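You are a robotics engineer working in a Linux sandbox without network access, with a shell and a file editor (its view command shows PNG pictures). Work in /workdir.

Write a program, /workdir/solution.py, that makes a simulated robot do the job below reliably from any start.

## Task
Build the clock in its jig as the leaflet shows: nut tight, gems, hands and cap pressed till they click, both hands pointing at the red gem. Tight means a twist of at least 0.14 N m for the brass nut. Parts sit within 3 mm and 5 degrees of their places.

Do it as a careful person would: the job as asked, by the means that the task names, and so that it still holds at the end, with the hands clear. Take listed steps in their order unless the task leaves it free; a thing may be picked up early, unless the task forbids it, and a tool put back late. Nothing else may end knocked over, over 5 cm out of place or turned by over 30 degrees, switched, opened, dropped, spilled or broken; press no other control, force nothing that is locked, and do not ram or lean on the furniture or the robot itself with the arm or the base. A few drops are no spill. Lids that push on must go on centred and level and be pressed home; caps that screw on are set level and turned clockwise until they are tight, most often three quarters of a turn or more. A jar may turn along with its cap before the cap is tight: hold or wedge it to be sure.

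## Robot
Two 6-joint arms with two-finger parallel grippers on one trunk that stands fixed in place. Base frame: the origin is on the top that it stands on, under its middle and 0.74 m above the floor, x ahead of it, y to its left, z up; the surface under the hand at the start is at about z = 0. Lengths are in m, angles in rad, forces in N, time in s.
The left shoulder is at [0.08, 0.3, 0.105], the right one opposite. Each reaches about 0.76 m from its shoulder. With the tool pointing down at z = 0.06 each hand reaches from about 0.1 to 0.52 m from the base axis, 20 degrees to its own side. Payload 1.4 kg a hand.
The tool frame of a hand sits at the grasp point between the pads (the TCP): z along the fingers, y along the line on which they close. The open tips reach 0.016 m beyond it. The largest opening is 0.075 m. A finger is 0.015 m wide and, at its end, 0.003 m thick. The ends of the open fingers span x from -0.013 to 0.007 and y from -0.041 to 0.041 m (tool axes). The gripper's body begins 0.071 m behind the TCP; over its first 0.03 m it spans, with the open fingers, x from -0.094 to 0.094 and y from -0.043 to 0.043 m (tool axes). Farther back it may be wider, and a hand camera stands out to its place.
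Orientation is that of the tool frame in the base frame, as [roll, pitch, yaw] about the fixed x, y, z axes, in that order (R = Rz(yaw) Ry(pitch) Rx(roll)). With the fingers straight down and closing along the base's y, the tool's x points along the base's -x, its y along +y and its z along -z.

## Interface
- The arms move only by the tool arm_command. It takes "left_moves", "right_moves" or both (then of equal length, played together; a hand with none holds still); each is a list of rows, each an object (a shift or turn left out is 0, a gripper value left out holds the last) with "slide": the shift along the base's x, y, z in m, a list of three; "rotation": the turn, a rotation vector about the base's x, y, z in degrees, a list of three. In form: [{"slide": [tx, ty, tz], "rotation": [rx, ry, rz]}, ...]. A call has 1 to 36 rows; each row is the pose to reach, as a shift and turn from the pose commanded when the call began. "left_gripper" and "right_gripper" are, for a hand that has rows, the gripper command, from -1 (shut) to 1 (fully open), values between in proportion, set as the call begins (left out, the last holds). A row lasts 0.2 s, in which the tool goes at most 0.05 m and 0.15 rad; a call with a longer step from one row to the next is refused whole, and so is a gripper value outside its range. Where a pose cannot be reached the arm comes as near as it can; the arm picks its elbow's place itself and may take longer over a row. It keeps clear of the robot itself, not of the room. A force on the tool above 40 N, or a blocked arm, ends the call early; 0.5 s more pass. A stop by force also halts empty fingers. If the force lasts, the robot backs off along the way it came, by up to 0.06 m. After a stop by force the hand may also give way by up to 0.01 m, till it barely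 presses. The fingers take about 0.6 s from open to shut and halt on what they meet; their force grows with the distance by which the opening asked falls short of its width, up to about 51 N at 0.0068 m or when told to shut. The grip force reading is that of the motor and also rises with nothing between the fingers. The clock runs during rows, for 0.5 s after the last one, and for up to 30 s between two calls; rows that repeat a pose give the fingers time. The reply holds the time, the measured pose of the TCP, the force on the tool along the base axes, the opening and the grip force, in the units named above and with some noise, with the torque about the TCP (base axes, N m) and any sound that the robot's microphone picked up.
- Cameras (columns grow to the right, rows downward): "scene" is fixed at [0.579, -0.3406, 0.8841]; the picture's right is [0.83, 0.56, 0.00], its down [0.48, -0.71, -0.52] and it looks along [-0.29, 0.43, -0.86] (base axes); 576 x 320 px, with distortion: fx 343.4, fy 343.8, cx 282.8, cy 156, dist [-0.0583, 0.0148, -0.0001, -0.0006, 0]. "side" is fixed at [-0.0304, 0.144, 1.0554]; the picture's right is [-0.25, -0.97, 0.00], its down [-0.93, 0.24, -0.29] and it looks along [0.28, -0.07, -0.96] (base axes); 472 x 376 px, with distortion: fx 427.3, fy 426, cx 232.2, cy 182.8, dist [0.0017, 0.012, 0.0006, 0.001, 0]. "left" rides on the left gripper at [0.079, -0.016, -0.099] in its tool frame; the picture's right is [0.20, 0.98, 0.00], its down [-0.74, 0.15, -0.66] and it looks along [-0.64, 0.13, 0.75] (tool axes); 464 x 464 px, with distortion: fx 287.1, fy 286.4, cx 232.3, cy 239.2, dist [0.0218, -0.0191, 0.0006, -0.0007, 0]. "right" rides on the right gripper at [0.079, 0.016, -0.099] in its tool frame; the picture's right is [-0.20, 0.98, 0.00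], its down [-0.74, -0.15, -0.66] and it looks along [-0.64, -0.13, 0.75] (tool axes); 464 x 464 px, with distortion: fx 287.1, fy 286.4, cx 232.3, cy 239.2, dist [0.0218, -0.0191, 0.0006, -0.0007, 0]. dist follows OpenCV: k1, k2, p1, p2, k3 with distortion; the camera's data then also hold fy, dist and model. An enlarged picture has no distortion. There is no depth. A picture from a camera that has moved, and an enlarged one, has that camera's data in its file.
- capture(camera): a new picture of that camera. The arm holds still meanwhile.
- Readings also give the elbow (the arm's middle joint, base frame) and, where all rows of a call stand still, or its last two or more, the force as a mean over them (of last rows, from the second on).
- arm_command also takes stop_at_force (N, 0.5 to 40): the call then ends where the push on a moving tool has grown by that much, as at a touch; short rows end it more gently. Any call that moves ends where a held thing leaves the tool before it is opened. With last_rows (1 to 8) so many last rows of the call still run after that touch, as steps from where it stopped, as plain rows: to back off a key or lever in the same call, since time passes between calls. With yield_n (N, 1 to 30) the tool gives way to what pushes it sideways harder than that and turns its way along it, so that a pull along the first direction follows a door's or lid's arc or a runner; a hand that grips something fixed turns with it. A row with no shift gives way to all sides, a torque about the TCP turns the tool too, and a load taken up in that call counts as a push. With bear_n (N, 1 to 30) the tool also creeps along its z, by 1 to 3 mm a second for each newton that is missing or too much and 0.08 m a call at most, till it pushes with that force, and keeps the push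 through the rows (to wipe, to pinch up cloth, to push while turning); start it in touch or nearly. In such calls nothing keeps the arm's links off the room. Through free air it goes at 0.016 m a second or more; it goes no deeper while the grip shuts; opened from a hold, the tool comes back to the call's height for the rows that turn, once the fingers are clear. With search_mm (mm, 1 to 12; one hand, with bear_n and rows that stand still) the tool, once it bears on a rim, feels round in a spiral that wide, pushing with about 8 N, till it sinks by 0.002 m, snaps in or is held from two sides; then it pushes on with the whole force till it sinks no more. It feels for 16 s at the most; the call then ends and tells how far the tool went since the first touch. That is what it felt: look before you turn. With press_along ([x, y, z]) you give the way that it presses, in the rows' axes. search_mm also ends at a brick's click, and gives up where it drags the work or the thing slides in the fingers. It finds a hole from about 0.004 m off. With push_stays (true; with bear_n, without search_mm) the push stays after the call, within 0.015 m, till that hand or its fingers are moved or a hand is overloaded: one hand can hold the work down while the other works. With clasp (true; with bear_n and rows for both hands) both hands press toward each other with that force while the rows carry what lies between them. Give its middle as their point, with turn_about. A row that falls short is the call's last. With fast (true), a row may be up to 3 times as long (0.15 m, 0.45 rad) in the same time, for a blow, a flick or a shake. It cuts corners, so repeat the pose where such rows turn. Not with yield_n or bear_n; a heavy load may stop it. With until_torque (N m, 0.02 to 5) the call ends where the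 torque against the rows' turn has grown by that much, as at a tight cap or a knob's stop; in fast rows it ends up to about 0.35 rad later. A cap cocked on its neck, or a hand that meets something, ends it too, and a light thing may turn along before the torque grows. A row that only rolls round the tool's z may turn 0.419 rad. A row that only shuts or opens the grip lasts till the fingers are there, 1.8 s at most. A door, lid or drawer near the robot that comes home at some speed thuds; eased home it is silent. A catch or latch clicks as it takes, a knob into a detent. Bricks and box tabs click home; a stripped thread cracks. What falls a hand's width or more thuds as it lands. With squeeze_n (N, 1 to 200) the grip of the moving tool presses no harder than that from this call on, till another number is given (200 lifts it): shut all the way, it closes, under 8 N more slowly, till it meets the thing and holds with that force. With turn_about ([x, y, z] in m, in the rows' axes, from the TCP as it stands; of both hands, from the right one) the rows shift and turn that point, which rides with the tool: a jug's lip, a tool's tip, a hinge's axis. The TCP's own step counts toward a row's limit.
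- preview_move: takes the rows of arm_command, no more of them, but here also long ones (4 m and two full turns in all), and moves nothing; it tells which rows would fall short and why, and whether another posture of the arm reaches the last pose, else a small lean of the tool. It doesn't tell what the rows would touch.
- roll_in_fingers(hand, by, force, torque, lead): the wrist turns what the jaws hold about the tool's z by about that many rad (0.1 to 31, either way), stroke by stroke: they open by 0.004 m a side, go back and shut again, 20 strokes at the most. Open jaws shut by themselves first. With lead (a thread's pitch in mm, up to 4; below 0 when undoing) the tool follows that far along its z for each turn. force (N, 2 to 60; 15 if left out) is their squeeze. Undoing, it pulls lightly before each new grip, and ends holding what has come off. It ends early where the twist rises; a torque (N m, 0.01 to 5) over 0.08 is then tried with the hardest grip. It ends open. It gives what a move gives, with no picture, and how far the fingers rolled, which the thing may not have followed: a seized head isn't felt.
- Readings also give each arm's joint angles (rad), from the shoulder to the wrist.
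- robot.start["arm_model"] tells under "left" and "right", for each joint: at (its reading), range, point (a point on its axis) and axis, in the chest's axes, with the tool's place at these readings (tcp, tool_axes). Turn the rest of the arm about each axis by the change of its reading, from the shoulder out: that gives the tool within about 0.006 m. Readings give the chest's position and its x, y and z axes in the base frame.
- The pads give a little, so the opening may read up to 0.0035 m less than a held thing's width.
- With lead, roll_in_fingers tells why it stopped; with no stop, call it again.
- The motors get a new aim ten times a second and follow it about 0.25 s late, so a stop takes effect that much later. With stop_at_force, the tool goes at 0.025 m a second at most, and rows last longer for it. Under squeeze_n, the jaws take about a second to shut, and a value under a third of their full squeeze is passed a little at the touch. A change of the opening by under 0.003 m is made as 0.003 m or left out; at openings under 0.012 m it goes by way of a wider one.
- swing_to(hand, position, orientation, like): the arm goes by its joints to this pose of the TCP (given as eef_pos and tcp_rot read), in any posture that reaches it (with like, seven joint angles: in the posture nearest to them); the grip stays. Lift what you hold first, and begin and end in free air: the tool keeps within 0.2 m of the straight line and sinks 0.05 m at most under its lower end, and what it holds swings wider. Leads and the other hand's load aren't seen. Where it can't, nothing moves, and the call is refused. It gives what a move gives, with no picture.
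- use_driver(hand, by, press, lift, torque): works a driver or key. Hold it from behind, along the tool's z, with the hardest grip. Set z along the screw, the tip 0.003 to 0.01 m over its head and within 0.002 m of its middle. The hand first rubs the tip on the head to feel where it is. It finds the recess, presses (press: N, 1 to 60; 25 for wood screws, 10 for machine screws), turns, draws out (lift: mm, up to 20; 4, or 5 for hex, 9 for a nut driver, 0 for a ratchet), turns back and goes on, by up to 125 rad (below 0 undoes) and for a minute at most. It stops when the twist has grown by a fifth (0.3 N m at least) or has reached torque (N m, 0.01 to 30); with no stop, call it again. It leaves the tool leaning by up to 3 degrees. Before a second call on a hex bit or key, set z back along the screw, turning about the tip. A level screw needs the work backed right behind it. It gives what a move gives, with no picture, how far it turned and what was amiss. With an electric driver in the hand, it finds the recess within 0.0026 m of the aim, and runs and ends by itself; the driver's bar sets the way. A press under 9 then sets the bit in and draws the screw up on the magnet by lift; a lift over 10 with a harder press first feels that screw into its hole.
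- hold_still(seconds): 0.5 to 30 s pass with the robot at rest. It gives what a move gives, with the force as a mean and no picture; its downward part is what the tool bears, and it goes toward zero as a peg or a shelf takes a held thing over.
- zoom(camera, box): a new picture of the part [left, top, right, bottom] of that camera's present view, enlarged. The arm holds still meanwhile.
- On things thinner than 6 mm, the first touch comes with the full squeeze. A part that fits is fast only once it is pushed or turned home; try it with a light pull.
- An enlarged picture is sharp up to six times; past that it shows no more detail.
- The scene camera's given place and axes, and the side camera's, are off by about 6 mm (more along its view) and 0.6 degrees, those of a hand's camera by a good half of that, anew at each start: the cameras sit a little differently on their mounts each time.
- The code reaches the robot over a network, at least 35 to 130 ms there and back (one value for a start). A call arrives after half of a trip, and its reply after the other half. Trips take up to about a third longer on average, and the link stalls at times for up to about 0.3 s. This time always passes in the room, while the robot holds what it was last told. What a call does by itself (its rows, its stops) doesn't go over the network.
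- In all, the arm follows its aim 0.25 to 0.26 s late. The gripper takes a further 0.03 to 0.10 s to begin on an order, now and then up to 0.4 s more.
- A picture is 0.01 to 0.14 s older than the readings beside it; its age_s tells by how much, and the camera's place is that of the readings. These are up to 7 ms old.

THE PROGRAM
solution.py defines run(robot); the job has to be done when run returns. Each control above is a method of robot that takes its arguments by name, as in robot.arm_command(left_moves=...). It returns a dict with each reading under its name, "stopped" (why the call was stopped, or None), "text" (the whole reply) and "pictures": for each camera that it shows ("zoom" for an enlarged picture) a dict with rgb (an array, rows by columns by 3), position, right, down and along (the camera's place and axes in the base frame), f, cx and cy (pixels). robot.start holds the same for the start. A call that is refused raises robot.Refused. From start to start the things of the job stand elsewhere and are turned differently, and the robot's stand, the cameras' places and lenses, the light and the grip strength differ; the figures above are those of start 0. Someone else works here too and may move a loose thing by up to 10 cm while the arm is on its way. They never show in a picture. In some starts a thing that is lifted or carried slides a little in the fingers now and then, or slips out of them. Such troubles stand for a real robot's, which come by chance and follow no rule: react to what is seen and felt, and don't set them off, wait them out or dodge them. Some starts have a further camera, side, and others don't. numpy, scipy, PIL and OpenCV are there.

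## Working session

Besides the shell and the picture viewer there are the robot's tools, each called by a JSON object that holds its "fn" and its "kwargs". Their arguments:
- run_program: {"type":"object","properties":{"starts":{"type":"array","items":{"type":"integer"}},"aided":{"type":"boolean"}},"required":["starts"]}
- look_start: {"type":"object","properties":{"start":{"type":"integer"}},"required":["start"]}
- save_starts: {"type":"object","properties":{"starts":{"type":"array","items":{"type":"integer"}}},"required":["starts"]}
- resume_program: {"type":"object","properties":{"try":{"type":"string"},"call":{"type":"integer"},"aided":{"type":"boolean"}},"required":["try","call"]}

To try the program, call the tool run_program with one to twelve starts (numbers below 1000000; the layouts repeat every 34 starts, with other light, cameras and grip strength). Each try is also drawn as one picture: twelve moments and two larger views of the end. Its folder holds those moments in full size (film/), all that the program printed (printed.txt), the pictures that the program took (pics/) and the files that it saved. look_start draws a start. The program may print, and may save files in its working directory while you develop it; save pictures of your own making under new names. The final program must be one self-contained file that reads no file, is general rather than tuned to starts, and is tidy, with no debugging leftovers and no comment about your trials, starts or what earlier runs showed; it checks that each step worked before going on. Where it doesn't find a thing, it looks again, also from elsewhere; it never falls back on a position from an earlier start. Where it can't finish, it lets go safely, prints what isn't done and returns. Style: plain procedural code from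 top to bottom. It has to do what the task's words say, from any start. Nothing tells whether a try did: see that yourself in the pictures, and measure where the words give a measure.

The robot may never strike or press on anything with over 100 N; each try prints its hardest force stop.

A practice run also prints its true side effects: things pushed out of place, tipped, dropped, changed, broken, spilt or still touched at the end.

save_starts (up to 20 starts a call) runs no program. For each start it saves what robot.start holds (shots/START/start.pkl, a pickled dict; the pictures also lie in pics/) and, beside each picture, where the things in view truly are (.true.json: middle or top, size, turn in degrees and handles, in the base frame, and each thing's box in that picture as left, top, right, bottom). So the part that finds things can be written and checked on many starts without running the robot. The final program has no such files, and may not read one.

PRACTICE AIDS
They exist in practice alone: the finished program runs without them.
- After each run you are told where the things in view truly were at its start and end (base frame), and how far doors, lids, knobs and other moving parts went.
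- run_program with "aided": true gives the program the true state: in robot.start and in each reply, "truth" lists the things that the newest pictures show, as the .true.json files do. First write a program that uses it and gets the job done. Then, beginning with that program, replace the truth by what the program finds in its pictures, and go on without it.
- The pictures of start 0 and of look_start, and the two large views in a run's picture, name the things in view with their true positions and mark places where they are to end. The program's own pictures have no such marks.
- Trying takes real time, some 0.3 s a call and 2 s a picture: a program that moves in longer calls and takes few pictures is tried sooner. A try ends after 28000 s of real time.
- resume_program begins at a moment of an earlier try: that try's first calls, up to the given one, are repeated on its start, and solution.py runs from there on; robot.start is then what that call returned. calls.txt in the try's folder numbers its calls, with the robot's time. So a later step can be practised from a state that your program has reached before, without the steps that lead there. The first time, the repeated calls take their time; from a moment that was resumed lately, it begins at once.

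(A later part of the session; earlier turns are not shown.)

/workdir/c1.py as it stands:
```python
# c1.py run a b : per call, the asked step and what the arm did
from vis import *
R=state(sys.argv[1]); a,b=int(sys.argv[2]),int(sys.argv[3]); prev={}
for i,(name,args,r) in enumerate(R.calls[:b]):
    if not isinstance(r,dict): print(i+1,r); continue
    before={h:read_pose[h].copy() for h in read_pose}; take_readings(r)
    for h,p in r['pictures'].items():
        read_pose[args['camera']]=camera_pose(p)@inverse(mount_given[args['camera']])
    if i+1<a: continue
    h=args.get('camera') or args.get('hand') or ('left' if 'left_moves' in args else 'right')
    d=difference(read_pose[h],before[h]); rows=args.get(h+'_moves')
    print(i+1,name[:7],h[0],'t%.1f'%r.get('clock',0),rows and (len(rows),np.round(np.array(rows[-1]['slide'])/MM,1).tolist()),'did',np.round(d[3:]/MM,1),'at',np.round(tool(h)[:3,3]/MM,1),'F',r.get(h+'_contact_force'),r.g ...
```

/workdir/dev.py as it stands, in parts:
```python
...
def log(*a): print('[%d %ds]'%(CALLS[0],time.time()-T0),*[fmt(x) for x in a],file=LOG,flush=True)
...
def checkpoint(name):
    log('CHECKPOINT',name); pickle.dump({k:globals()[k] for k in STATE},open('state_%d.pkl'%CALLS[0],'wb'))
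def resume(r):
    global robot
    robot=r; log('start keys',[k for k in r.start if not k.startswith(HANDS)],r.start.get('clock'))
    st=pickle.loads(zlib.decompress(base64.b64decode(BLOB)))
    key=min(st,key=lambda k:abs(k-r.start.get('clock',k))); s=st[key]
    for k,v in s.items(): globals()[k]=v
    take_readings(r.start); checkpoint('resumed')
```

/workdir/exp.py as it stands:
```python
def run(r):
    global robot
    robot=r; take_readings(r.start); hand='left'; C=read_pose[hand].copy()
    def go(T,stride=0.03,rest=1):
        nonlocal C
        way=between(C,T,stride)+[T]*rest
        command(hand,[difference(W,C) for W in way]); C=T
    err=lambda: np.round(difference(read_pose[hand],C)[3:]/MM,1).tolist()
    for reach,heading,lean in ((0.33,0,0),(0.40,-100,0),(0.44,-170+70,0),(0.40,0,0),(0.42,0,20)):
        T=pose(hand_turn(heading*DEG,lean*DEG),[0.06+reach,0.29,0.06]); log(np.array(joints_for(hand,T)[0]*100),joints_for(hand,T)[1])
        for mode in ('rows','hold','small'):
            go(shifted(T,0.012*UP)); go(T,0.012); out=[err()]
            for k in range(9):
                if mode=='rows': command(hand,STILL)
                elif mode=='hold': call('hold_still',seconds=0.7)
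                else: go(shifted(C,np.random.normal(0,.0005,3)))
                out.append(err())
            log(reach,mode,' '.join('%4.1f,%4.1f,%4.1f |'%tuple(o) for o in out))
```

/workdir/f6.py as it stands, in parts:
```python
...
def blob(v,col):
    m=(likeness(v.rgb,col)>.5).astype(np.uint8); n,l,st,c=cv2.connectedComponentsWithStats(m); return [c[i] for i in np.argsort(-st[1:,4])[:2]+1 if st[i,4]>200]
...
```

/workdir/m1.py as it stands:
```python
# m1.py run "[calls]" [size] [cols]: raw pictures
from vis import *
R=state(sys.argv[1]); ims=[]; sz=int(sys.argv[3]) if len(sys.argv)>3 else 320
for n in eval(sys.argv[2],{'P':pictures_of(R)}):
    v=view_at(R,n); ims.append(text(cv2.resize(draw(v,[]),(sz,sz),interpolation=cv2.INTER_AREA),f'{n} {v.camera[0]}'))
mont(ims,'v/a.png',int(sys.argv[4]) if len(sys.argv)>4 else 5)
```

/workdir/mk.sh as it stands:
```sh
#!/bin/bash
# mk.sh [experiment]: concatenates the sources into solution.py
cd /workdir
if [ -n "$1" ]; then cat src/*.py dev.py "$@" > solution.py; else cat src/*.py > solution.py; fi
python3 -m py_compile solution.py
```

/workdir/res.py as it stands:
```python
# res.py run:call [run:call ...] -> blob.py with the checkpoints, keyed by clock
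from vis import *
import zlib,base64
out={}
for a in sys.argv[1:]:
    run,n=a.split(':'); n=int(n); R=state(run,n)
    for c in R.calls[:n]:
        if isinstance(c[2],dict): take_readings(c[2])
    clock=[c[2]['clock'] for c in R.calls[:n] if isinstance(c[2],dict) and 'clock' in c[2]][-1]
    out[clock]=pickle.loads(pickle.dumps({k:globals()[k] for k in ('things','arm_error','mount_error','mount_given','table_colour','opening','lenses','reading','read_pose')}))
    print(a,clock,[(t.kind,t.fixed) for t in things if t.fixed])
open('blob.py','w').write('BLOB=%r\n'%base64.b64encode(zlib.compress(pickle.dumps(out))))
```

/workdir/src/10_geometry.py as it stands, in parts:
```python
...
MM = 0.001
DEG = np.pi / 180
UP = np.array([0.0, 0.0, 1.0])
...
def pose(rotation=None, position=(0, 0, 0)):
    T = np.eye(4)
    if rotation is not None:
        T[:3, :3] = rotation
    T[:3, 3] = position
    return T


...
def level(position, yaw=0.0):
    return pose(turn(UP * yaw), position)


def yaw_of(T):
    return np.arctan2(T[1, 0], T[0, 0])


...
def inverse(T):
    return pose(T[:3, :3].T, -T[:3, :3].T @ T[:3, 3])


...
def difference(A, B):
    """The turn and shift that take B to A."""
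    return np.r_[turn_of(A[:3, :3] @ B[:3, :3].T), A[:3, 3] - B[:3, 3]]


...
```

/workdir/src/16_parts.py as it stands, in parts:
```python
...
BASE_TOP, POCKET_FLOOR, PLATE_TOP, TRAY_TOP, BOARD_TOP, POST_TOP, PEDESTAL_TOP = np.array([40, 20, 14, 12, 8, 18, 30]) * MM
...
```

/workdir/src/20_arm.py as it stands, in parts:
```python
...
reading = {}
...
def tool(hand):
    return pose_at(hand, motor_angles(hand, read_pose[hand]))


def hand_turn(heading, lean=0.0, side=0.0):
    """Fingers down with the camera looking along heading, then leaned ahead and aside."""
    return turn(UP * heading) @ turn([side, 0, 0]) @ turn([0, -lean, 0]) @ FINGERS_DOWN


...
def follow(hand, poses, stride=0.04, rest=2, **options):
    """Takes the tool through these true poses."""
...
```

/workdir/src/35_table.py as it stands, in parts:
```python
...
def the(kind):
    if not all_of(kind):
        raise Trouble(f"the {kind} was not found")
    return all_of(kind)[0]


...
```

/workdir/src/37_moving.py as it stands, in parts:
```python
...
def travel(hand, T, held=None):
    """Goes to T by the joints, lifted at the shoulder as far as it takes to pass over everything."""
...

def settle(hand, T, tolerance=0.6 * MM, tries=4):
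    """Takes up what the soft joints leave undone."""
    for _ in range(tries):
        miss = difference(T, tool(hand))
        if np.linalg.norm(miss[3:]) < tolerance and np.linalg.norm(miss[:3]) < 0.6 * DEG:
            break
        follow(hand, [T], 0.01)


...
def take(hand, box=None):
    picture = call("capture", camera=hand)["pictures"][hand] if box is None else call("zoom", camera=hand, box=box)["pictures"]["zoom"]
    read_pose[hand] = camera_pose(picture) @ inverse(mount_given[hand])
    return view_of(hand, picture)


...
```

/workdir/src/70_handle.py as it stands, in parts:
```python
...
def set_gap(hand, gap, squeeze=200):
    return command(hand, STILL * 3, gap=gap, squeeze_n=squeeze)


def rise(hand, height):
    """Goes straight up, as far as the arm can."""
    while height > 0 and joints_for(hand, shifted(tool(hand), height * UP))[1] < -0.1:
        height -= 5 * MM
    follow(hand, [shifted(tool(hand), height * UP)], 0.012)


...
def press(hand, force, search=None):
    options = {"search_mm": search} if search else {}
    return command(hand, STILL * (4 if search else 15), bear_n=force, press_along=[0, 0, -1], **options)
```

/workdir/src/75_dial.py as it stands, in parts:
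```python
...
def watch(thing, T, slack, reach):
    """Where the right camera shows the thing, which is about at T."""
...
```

```bash
cd /workdir && cut -d' ' -f3- runs/013_start0/log.txt | grep -v '>'
```

```text
[-2.7, 41.4, 158.2, 114.6, -0.0, 2.7] 0.39
0.33 rows -1.0,-1.2, 1.4 | -0.8,-1.4, 1.3 | -0.8,-1.4, 1.3 | -0.8,-1.4, 1.3 | -0.7,-1.4, 1.3 | -0.7,-1.4, 1.3 | -0.7,-1.4, 1.3 | -0.7,-1.4, 1.2 | -0.7,-1.4, 1.2 | -0.7,-1.4, 1.2 |
0.33 hold -0.1,-0.8, 2.2 |  0.0,-1.2, 2.0 |  0.0,-1.2, 1.9 | -0.1,-1.2, 1.8 | -0.1,-1.2, 1.8 | -0.1,-1.2, 1.7 | -0.2,-1.1, 1.6 | -0.3,-1.1, 1.6 | -0.3,-1.1, 1.5 | -0.3,-1.1, 1.5 |
0.33 small  0.3,-1.1, 1.0 |  1.1,-0.9, 1.1 |  0.7,-0.3, 0.9 | -0.2,-0.4, 0.9 | -1.0,-0.5, 0.0 | -1.4,-0.8, 0.0 | -1.2,-0.4, 0.7 | -1.4,-0.7, 0.9 | -1.1,-1.2, 0.7 | -1.1,-1.2,-0.2 |
[-13.5, 49.9, 145.7, 118.5, -0.0, -161.0] 0.35
0.4 rows -1.1,-1.3, 2.0 | -0.9,-1.3, 1.9 | -0.9,-1.3, 1.8 | -0.9,-1.3, 1.7 | -1.0,-1.3, 1.7 | -1.0,-1.3, 1.6 | -1.0,-1.3, 1.6 | -1.1,-1.3, 1.5 | -1.1,-1.3, 1.5 | -1.3,-1.3, 1.5 |
0.4 hold -1.1,-0.9, 1.4 | -0.8,-0.9, 1.3 | -0.9,-0.9, 1.2 | -0.9,-0.9, 1.1 | -0.9,-0.9, 1.1 | -1.0,-0.9, 1.0 | -1.0,-0.9, 0.9 | -1.0,-0.9, 0.9 | -1.4,-0.6, 0.9 | -1.4,-0.6, 0.8 |
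0.4 small -1.9,-0.6, 0.4 | -1.5,-0.5,-0.7 | -0.8,-0.7, 1.0 | -0.9,-0.4, 0.3 | -1.0,-0.7,-0.6 | -0.4,-0.4,-0.6 | -0.3,-0.7,-1.0 | -0.2,-0.5,-1.4 | -0.3,-0.5,-1.4 | -0.6,-1.1,-1.7 |
[-12.3, 66.9, 118.9, 128.4, -0.0, -162.3] 0.25
0.44 rows -1.9,-0.1, 2.6 | -1.5,-0.1, 2.5 | -1.6, 0.0, 2.5 | -1.6, 0.0, 2.4 | -1.6, 0.0, 2.3 | -1.7, 0.0, 2.3 | -1.7, 0.0, 2.2 | -1.7, 0.1, 2.1 | -1.7, 0.1, 2.1 | -1.8,-0.1, 1.7 |
0.44 hold -2.0,-0.2, 1.4 | -1.8,-0.2, 1.3 | -1.8,-0.2, 1.2 | -1.9,-0.2, 1.1 | -1.9,-0.2, 1.0 | -1.9,-0.1, 1.0 | -1.9,-0.1, 0.9 | -2.1, 0.1, 0.9 | -2.1, 0.1, 0.9 | -2.1, 0.1, 0.8 |
0.44 small -1.1,-0.8, 2.2 | -0.3,-0.9, 1.5 | -1.7,-0.8, 0.1 | -1.2,-0.7, 0.1 | -1.7,-0.6,-1.5 | -1.2,-0.7,-1.2 | -1.6,-0.4,-2.4 | -1.4,-0.7,-2.3 | -1.6, 0.2,-2.4 | -0.8,-0.4,-2.7 |
[-2.3, 70.9, 112.1, 131.1, -0.0, 2.3] 0.23
0.4 rows -1.6,-0.4,-2.1 | -1.3,-0.4,-2.1 | -1.4,-0.4,-2.1 | -1.4,-0.4,-2.0 | -1.4,-0.4,-2.0 | -1.4,-0.4,-2.0 | -1.4,-0.4,-1.9 | -1.4,-0.4,-1.9 | -1.4,-0.4,-1.9 | -1.4,-0.4,-1.9 |
0.4 hold -2.6,-0.5,-2.2 | -2.3,-0.5,-2.2 | -2.3,-0.5,-2.2 | -2.3,-0.5,-2.1 | -2.4,-0.5,-2.1 | -2.4,-0.5,-2.1 | -2.4,-0.5,-2.0 | -2.4,-0.5,-2.0 | -2.4,-0.5,-1.9 | -2.4,-0.5,-1.9 |
0.4 small -2.1,-0.6,-1.0 | -1.2,-0.3,-1.3 | -0.9,-0.2,-1.6 | -1.0,-0.1,-1.5 | -1.5,-0.2,-1.5 | -1.8,-0.5,-1.8 | -0.9,-0.2,-0.6 |  0.2,-0.5,-0.4 |  0.5,-1.0,-0.2 |  0.0,-1.0,-0.3 |
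[-2.5, 43.4, 155.2, 80.7, 0.8, 2.3] 0.73
0.42 rows -3.1,-0.8, 0.3 | -2.3,-0.8, 0.2 | -2.3,-0.8, 0.2 | -2.4,-0.8, 0.2 | -2.4,-0.8, 0.1 | -2.4,-0.8, 0.1 | -2.4,-0.8, 0.1 | -2.5,-0.8, 0.1 | -2.5,-0.8, 0.1 | -2.5,-0.8, 0.1 |
0.42 hold -2.9,-0.3, 0.8 | -2.5,-0.3, 0.8 | -2.6,-0.3, 0.8 | -2.6,-0.3, 0.7 | -2.7,-0.3, 0.7 | -2.7,-0.3, 0.7 | -2.7,-0.3, 0.6 | -2.8,-0.3, 0.6 | -2.8,-0.2, 0.6 | -2.8,-0.2, 0.6 |
0.42 small -2.0,-1.1, 1.7 | -0.2,-0.9, 2.1 | -1.0,-0.6, 1.0 | -1.1,-1.3, 0.1 | -1.4,-0.6,-0.3 | -0.9,-1.4, 0.5 | -0.7,-1.6, 0.5 | -1.5,-1.1,-0.2 | -1.7,-1.2, 0.3 | -1.5,-1.1,-0.1 |
```

```bash
cd /workdir && wc -l runs/011_start0/calls.txt && tail -3 runs/011_start0/calls.txt && ls runs/011_start0/*.pkl
```

```text
157 runs/011_start0/calls.txt
155 270.6 s zoom
156 274.1 s arm_command
157 274.1 s zoom
runs/011_start0/rec.pkl
runs/011_start0/state_0.pkl
runs/011_start0/state_33.pkl
runs/011_start0/state_79.pkl
```

```bash
cd /workdir && python3 - <<'E'
def sub(p,a,b):
    s=open(p).read(); assert a in s,(p,a); open(p,'w').write(s.replace(a,b))
sub('src/37_moving.py','''def settle(hand, T, tolerance=0.6 * MM, tries=4):
    """Takes up what the soft joints leave undone."""
    for _ in range(tries):
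        miss = difference(T, tool(hand))
        if np.linalg.norm(miss[3:]) < tolerance and np.linalg.norm(miss[:3]) < 0.6 * DEG:
            break
        follow(hand, [T], 0.01)
''','''def settle(hand, T, tolerance=0.7 * MM):
    """Takes up what the soft joints leave undone. Every move scatters a little, so it asks less with each try."""
    for allowed in tolerance * 1.12 ** np.arange(8):
        if np.linalg.norm(difference(T, tool(hand)) * [0.03, 0.03, 0.03, 1, 1, 0.7]) < allowed:
            return True
        follow(hand, [T], 0.01)
    return False
''')
import re
for p in ('src/70_handle.py',):
    s=open(p).read(); s=re.sub(r'(settle\(.*\d \* MM), \d\)',r'\1)',s); open(p,'w').write(s)
sub('res.py',"    print(a,clock,","    print(a,'-> call',len(open(R.dir+'/calls.txt').readlines())-len(R.calls)+n,clock,")
E
grep -n "settle(" src/*.py
cat > exp.py <<'E'
def run(r):
    resume(r)
    base,dial=the('base'),the('dial'); seat=base.T@level(BASE_TOP*UP); hand='left'
    def see():
        dial.T=watch(dial,dial.T,[4*DEG]*2+[20*DEG]+[.01]*3,0.006); log('dial on seat',inverse(seat)@dial.T)
    see(); set_gap(hand,0)
    need=-yaw_of(inverse(seat)@dial.T)
    at=lambda a,z,rad=0.062: seat@level((0,0,0),a)@pose(hand_turn(np.pi),[rad,0,z+0.016])
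    a0=150*DEG-need/2
    travel(hand,at(a0,0.03)); settle(hand,at(a0,0.009),1.5*MM); take(hand); checkpoint('over')
    r=press(hand,2); log('pressed',inverse(seat)@tool(hand),reading['left_contact_force']); see()
    z=(inverse(seat)@tool(hand))[2,3]-0.016
    for a,b in ((0,need/2),(need/2,need+6*DEG)):
        follow(hand,[at(a0+x,z) for x in np.linspace(a,b,12)[1:]],bear_n=2,press_along=[0,0,-1]); log('turned',inverse(seat)@tool(hand),reading['left_contact_force']); see()
    rise(hand,0.04); see(); take(hand); checkpoint('turned')
E
python3 res.py 011_start0:79 && ./mk.sh blob.py exp.py
```

```text
src/37_moving.py:67:def settle(hand, T, tolerance=0.7 * MM):
src/70_handle.py:54:    settle(hand, T, 1.5 * MM)
src/70_handle.py:79:    settle(hand, shifted(pick.T, 0.012 * UP), 1 * MM)
src/70_handle.py:80:    settle(hand, pick.T)
src/70_handle.py:143:    settle(hand, shifted(way.T, -lowest * UP), 1 * MM)
src/70_handle.py:161:            settle(held.hand, seat @ pose(None, UP * (height if lined_up else max(height, off[2]))) @ inverse(held.inside), 0.4 * MM)
011_start0:79 -> call 157 274.1 [('rubber washer', True), ('movement', True)]
```

{"fn": "resume_program", "kwargs": {"try": "011_start0", "call": 157}}

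```text
start 0: the program ran to its end; ended at 295 s after 14 calls; force stops 0; side effects: none; picture: runs/014_start0/film.png
truly, at the start (base frame, m): clock movement middle [0.172, 0.071, 0.027], turned -88.0 degrees; rubber washer middle [0.422, -0.035, 0.02], turned -90.0 degrees; clock dial middle [0.325, 0.429, 0.032], turned -76.0 degrees; steel washer middle [0.422, -0.085, 0.019], turned -90.0 degrees; brass nut middle [0.422, -0.135, 0.022], turned -90.0 degrees; hour hand middle [0.482, -0.048, 0.022], turned 180.0 degrees; minute hand middle [0.482, -0.158, 0.022], turned -180.0 degrees; centre cap middle [0.407, -0.207, 0.014], turned -137.0 degrees; green gem middle [0.292, -0.085, 0.017], turned -90.0 degrees; pink gem middle [0.332, -0.125, 0.017], turned -90.0 degrees; blue gem middle [0.171, -0.041, 0.008], turned 39.0 degrees; green gem middle [0.365, -0.231, 0.008], turned 16.0 degrees; pink gem middle [0.319, -0.276, 0.008], turned -114.0 degrees; blue gem middle [0.332, -0.085, 0.017], turned -90.0 degrees; green gem middle [0.252, -0.125, 0.017], turned -90.0 degrees; pink gem middle [0.292, -0.045, 0.017], turned -90.0 degrees
truly, at the end (base frame, m): clock movement middle [0.33, 0.129, 0.047], turned -90.0 degrees; rubber washer middle [0.336, 0.13, 0.038], turned 35.0 degrees; clock dial middle [0.336, 0.129, 0.046], turned -116.0 degrees; steel washer middle [0.422, -0.085, 0.019], turned -90.0 degrees; brass nut middle [0.422, -0.135, 0.022], turned -90.0 degrees; hour hand middle [0.482, -0.048, 0.022], turned 180.0 degrees; minute hand middle [0.482, -0.158, 0.022], turned 180.0 degrees; centre cap middle [0.407, -0.207, 0.014], turned -137.0 degrees; green gem middle [0.292, -0.085, 0.017], turned -90.0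 degrees; pink gem middle [0.332, -0.125, 0.017], turned -90.0 degrees; blue gem middle [0.171, -0.041, 0.008], turned 39.0 degrees; green gem middle [0.365, -0.231, 0.008], turned 16.0 degrees; pink gem middle [0.319, -0.276, 0.008], turned -114.0 degrees; blue gem middle [0.332, -0.085, 0.017], turned -90.0 degrees; green gem middle [0.252, -0.125, 0.017], turned -90.0 degrees; pink gem middle [0.292, -0.045, 0.017], turned -90.0 degrees
```

```bash
cd /workdir && cut -c1-200 runs/014_start0/log.txt; python3 m1.py 014_start0 "P" 400 4
```

```text
[0 122s] start keys ['stopped', 'text', 'clock', 'chest position', 'chest axes', '1.86 times; it has an f, cx and cy of its own', 'pictures', 'arm_model'] 274.1
[0 122s] CHECKPOINT resumed
[1 122s] watch dial 0.6 (325.2 134.3 44.4 y-30.4 t2.8) r[0.2, 0.1, 0.0] s[2.8, -0.4, 0.6]
[1 122s] dial on seat (2.3 0.6 4.5 y-31.1 t3.1)
[5 128s] CHECKPOINT over
[6 132s] pressed (-44.7 44.9 22.8 y134.3 t179.3) [0.2, -0.8, 2.9]
[7 133s] watch dial 0.47 (325.3 134.4 44.3 y-30.4 t2.9) r[0.0, -0.1, -0.1] s[0.1, 0.1, -0.0]
[7 133s] dial on seat (2.4 0.7 4.4 y-31.1 t3.2)
[8 138s] turned (-51.4 34.0 22.3 y149.0 t178.8) [3.4, -0.3, 3.5]
[9 139s] watch dial 0.47 (324.8 133.1 44.4 y-28.9 t2.8) r[-0.1, 0.0, 1.5] s[-0.4, -1.3, 0.0]
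[9 139s] dial on seat (1.9 -0.6 4.5 y-29.6 t3.1)
[10 145s] turned (-61.6 10.8 21.8 y171.4 t179.6) [2.3, 0.9, 5.7]
[11 146s] watch dial 0.44 (325.0 132.5 44.4 y-25.5 t2.9) r[-0.2, -0.1, 3.4] s[0.1, -0.5, 0.0]
[11 146s] dial on seat (2.0 -1.2 4.5 y-26.2 t3.2)
[13 148s] watch dial 0.55 (325.0 132.6 44.4 y-25.5 t2.8) r[-0.0, 0.0, -0.0] s[0.1, 0.1, -0.0]
[13 148s] dial on seat (2.1 -1.1 4.5 y-26.2 t3.1)
[14 149s] CHECKPOINT turned
```

```bash
cd /workdir && cat > exp.py <<'E'
def run(r):
    resume(r)
    base,dial=the('base'),the('dial'); seat=base.T@level(BASE_TOP*UP); hand='left'
    def see():
        dial.T=watch(dial,dial.T,[4*DEG]*2+[20*DEG]+[.01]*3,0.006); log('dial on seat',inverse(seat)@dial.T)
    see(); set_gap(hand,0)
    at=lambda a,z,rad: seat@level((0,0,0),a)@pose(hand_turn(-np.pi/2),[rad,0,z+0.016])
    for k in range(3):
        need=-yaw_of(inverse(seat)@dial.T)
        if dial.T[2,3]<0.042: break
        a0=150*DEG-need/2
        if k==0: travel(hand,at(a0,0.03,0.105))
        settle(hand,at(a0,0.002,0.105),1*MM); take(hand)
        follow(hand,[at(a0,0.002,0.095)],0.003); log('pressed',inverse(seat)@tool(hand),reading['left_contact_force']); 
        follow(hand,[at(a0+x,0.002,0.095) for x in np.linspace(0,need,12)[1:]]); log('turned',inverse(seat)@tool(hand),reading['left_contact_force']); 
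        dial.T=dial.T@level((0,0,0),need); see(); take(hand)
        follow(hand,[at(a0+need,0.002,0.105)],0.003); see()
    rise(hand,0.04); see(); take(hand); checkpoint('turned')
E
python3 res.py 011_start0:79 && ./mk.sh blob.py exp.py
```

```text
011_start0:79 -> call 157 274.1 [('rubber washer', True), ('movement', True)]
```

{"fn": "resume_program", "kwargs": {"try": "011_start0", "call": 157}}

```text
start 0: the program ran to its end; ended at 313 s after 34 calls; force stops 0; side effects: none; picture: runs/015_start0/film.png
truly, at the start (base frame, m): clock movement middle [0.172, 0.071, 0.027], turned -88.0 degrees; rubber washer middle [0.422, -0.035, 0.02], turned -90.0 degrees; clock dial middle [0.325, 0.429, 0.032], turned -76.0 degrees; steel washer middle [0.422, -0.085, 0.019], turned -90.0 degrees; brass nut middle [0.422, -0.135, 0.022], turned -90.0 degrees; hour hand middle [0.482, -0.048, 0.022], turned 180.0 degrees; minute hand middle [0.482, -0.158, 0.022], turned -180.0 degrees; centre cap middle [0.407, -0.207, 0.014], turned -137.0 degrees; green gem middle [0.292, -0.085, 0.017], turned -90.0 degrees; pink gem middle [0.332, -0.125, 0.017], turned -90.0 degrees; blue gem middle [0.171, -0.041, 0.008], turned 39.0 degrees; green gem middle [0.365, -0.231, 0.008], turned 16.0 degrees; pink gem middle [0.319, -0.276, 0.008], turned -114.0 degrees; blue gem middle [0.332, -0.085, 0.017], turned -90.0 degrees; green gem middle [0.252, -0.125, 0.017], turned -90.0 degrees; pink gem middle [0.292, -0.045, 0.017], turned -90.0 degrees
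truly, at the end (base frame, m): clock movement middle [0.332, 0.129, 0.047], turned -90.0 degrees; clock dial middle [0.338, 0.129, 0.046], turned -110.0 degrees; steel washer middle [0.422, -0.085, 0.019], turned -90.0 degrees; brass nut middle [0.422, -0.135, 0.022], turned -90.0 degrees; hour hand middle [0.482, -0.048, 0.022], turned 180.0 degrees; minute hand middle [0.482, -0.158, 0.022], turned 180.0 degrees; centre cap middle [0.407, -0.207, 0.014], turned -137.0 degrees; green gem middle [0.292, -0.085, 0.017], turned -90.0 degrees; pink gem middle [0.332, -0.125, 0.017], turned -90.0 degrees; blue gem middle [0.171, -0.041, 0.008], turned 39.0 degrees; green gem middle [0.365, -0.231, 0.008], turned 16.0 degrees; pink gem middle [0.319, -0.276, 0.008], turned -114.0 degrees; blue gem middle [0.332, -0.085, 0.017], turned -90.0 degrees; green gem middle [0.252, -0.125, 0.017], turned -90.0 degrees; pink gem middle [0.292, -0.045, 0.017], turned -90.0 degrees; blue gem middle [0.368, -0.1, 0.009], turned -63.0 degrees
```

```bash
cd /workdir && cut -c1-200 runs/015_start0/log.txt; python3 m1.py 015_start0 "P[:8]" 400 4
```

```text
[0 0s] start keys ['stopped', 'text', 'clock', 'chest position', 'chest axes', '1.86 times; it has an f, cx and cy of its own', 'pictures', 'arm_model'] 274.1
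[0 0s] CHECKPOINT resumed
[1 0s] watch dial 0.61 (325.1 134.1 44.6 y-30.4 t2.8) r[0.2, 0.1, -0.0] s[2.7, -0.6, 0.8]
[1 0s] dial on seat (2.2 0.4 4.6 y-31.1 t3.1)
[7 8s] pressed (-70.0 70.9 16.5 y-136.1 t179.3) [-2.2, 2.0, -0.6]
[8 13s] turned (-90.1 24.5 17.8 y-104.6 t178.9) [1.1, 0.3, 1.4]
[9 14s] watch dial 0.37 (327.3 132.4 44.0 y9.3 t3.0) r[-0.4, -0.2, 8.5] s[2.2, -1.7, -0.5]
[9 14s] dial on seat (4.4 -1.3 4.1 y8.6 t3.3)
[12 17s] watch dial 0.38 (327.8 132.8 43.6 y10.3 t3.1) r[0.1, -0.1, 1.0] s[0.5, 0.4, -0.5]
[12 17s] dial on seat (4.8 -0.9 3.7 y9.6 t3.4)
[18 22s] pressed (-87.2 39.6 18.0 y-115.6 t179.9) [-1.6, 1.5, -0.8]
[19 25s] turned (-76.2 53.6 17.9 y-124.1 t179.8) [-0.7, 0.5, -1.4]
[20 25s] watch dial 0.38 (327.5 132.3 44.3 y9.0 t2.9) r[-0.6, 0.1, 8.2] s[-0.3, -0.5, 0.7]
[20 25s] dial on seat (4.5 -1.4 4.4 y8.3 t3.2)
[23 27s] watch dial 0.39 (327.5 132.3 44.2 y9.2 t2.9) r[0.1, -0.0, 0.2] s[0.1, -0.1, -0.1]
[23 27s] dial on seat (4.6 -1.4 4.3 y8.5 t3.2)
[26 30s] pressed (-86.7 41.6 17.9 y-115.9 t179.8) [-0.1, -0.5, 0.6]
[27 32s] turned (-80.0 52.2 17.4 y-123.1 t179.8) [-1.7, 0.7, -1.4]
[28 32s] watch dial 0.39 (327.5 132.3 44.2 y9.0 t2.9) r[-0.5, -0.0, 8.3] s[-0.1, 0.1, -0.1]
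[28 32s] dial on seat (4.5 -1.4 4.3 y8.3 t3.2)
[31 34s] watch dial 0.39 (327.6 132.5 44.0 y9.5 t3.1) r[0.1, -0.1, 0.5] s[0.2, 0.2, -0.2]
[31 34s] dial on seat (4.7 -1.2 4.1 y8.8 t3.4)
[33 35s] watch dial 0.38 (327.2 132.0 44.8 y9.9 t2.9) r[-0.4, 0.2, 0.4] s[-0.4, -0.6, 0.8]
[33 35s] dial on seat (4.2 -1.7 4.9 y9.2 t3.2)
[34 36s] CHECKPOINT turned
```

View /workdir/v/a.png

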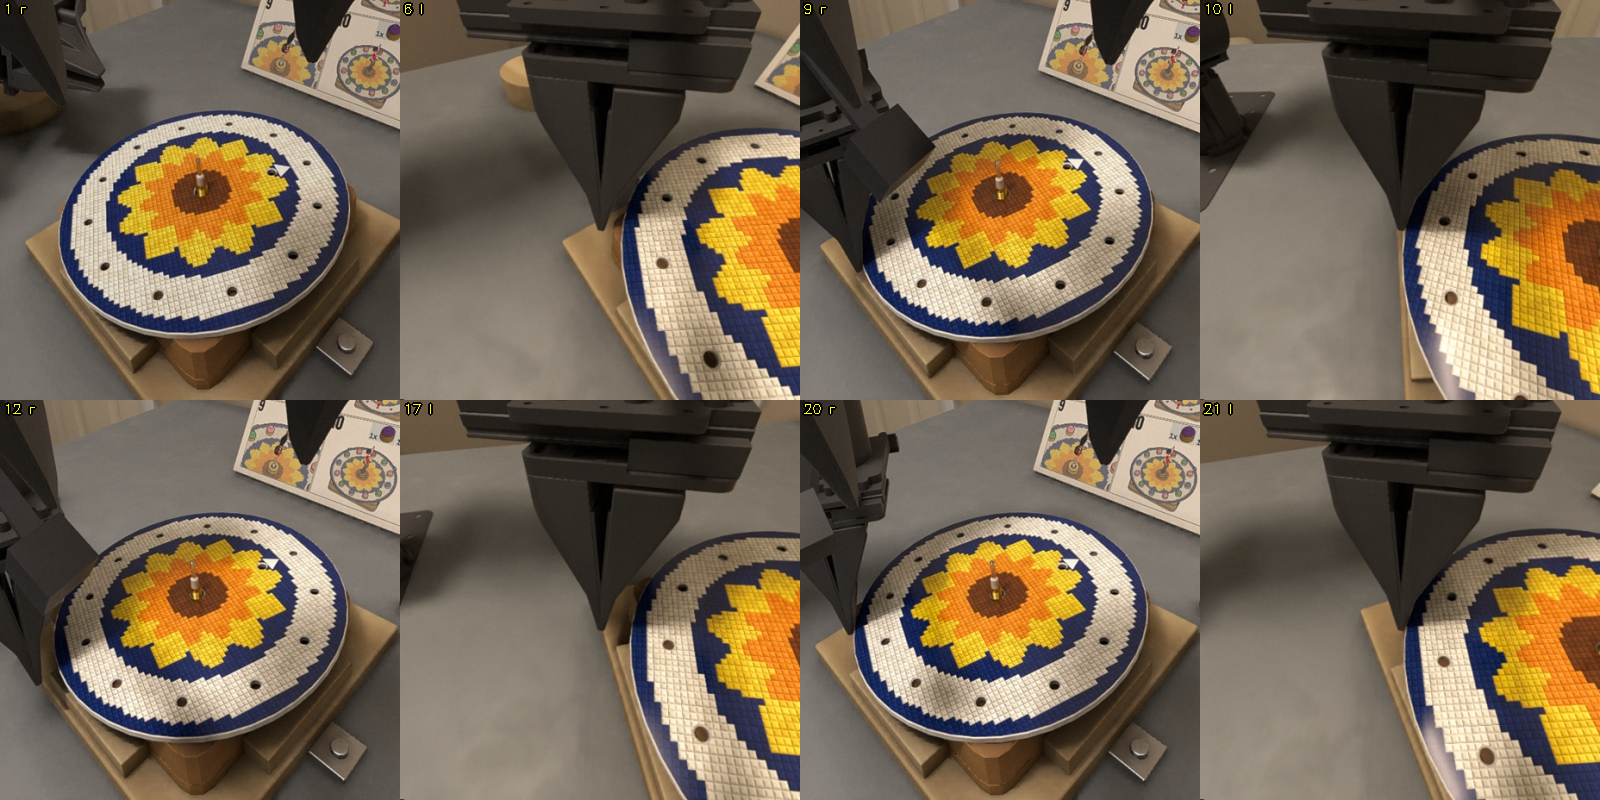

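```bash
cd /workdir && wc -l src/*.py dev.py exp.py && cat mk.sh && ls runs
```

```text
   90 src/10_geometry.py
   40 src/15_shapes.py
   45 src/16_parts.py
  124 src/20_arm.py
  289 src/30_vision.py
   58 src/35_table.py
  118 src/37_moving.py
  110 src/40_survey.py
  153 src/45_small.py
   71 src/50_search.py
  130 src/60_plan.py
  174 src/70_handle.py
   48 src/75_dial.py
   30 dev.py
   18 exp.py
 1498 total
#!/bin/bash
# mk.sh [experiment]: concatenates the sources into solution.py
cd /workdir
if [ -n "$1" ]; then cat src/*.py dev.py "$@" > solution.py; else cat src/*.py > solution.py; fi
python3 -m py_compile solution.py
003_start0
004_start0
005_start25
006_start0
006_start2
006_start34
007_start0
007_start19
007_start27
007_start6
008_start0
008_start68
009_start0
009_start14
009_start19
009_start25
009_start27
009_start6
010_start0
010_start6
011_start0
012_start5
012_start6
013_start0
014_start0
015_start0
```

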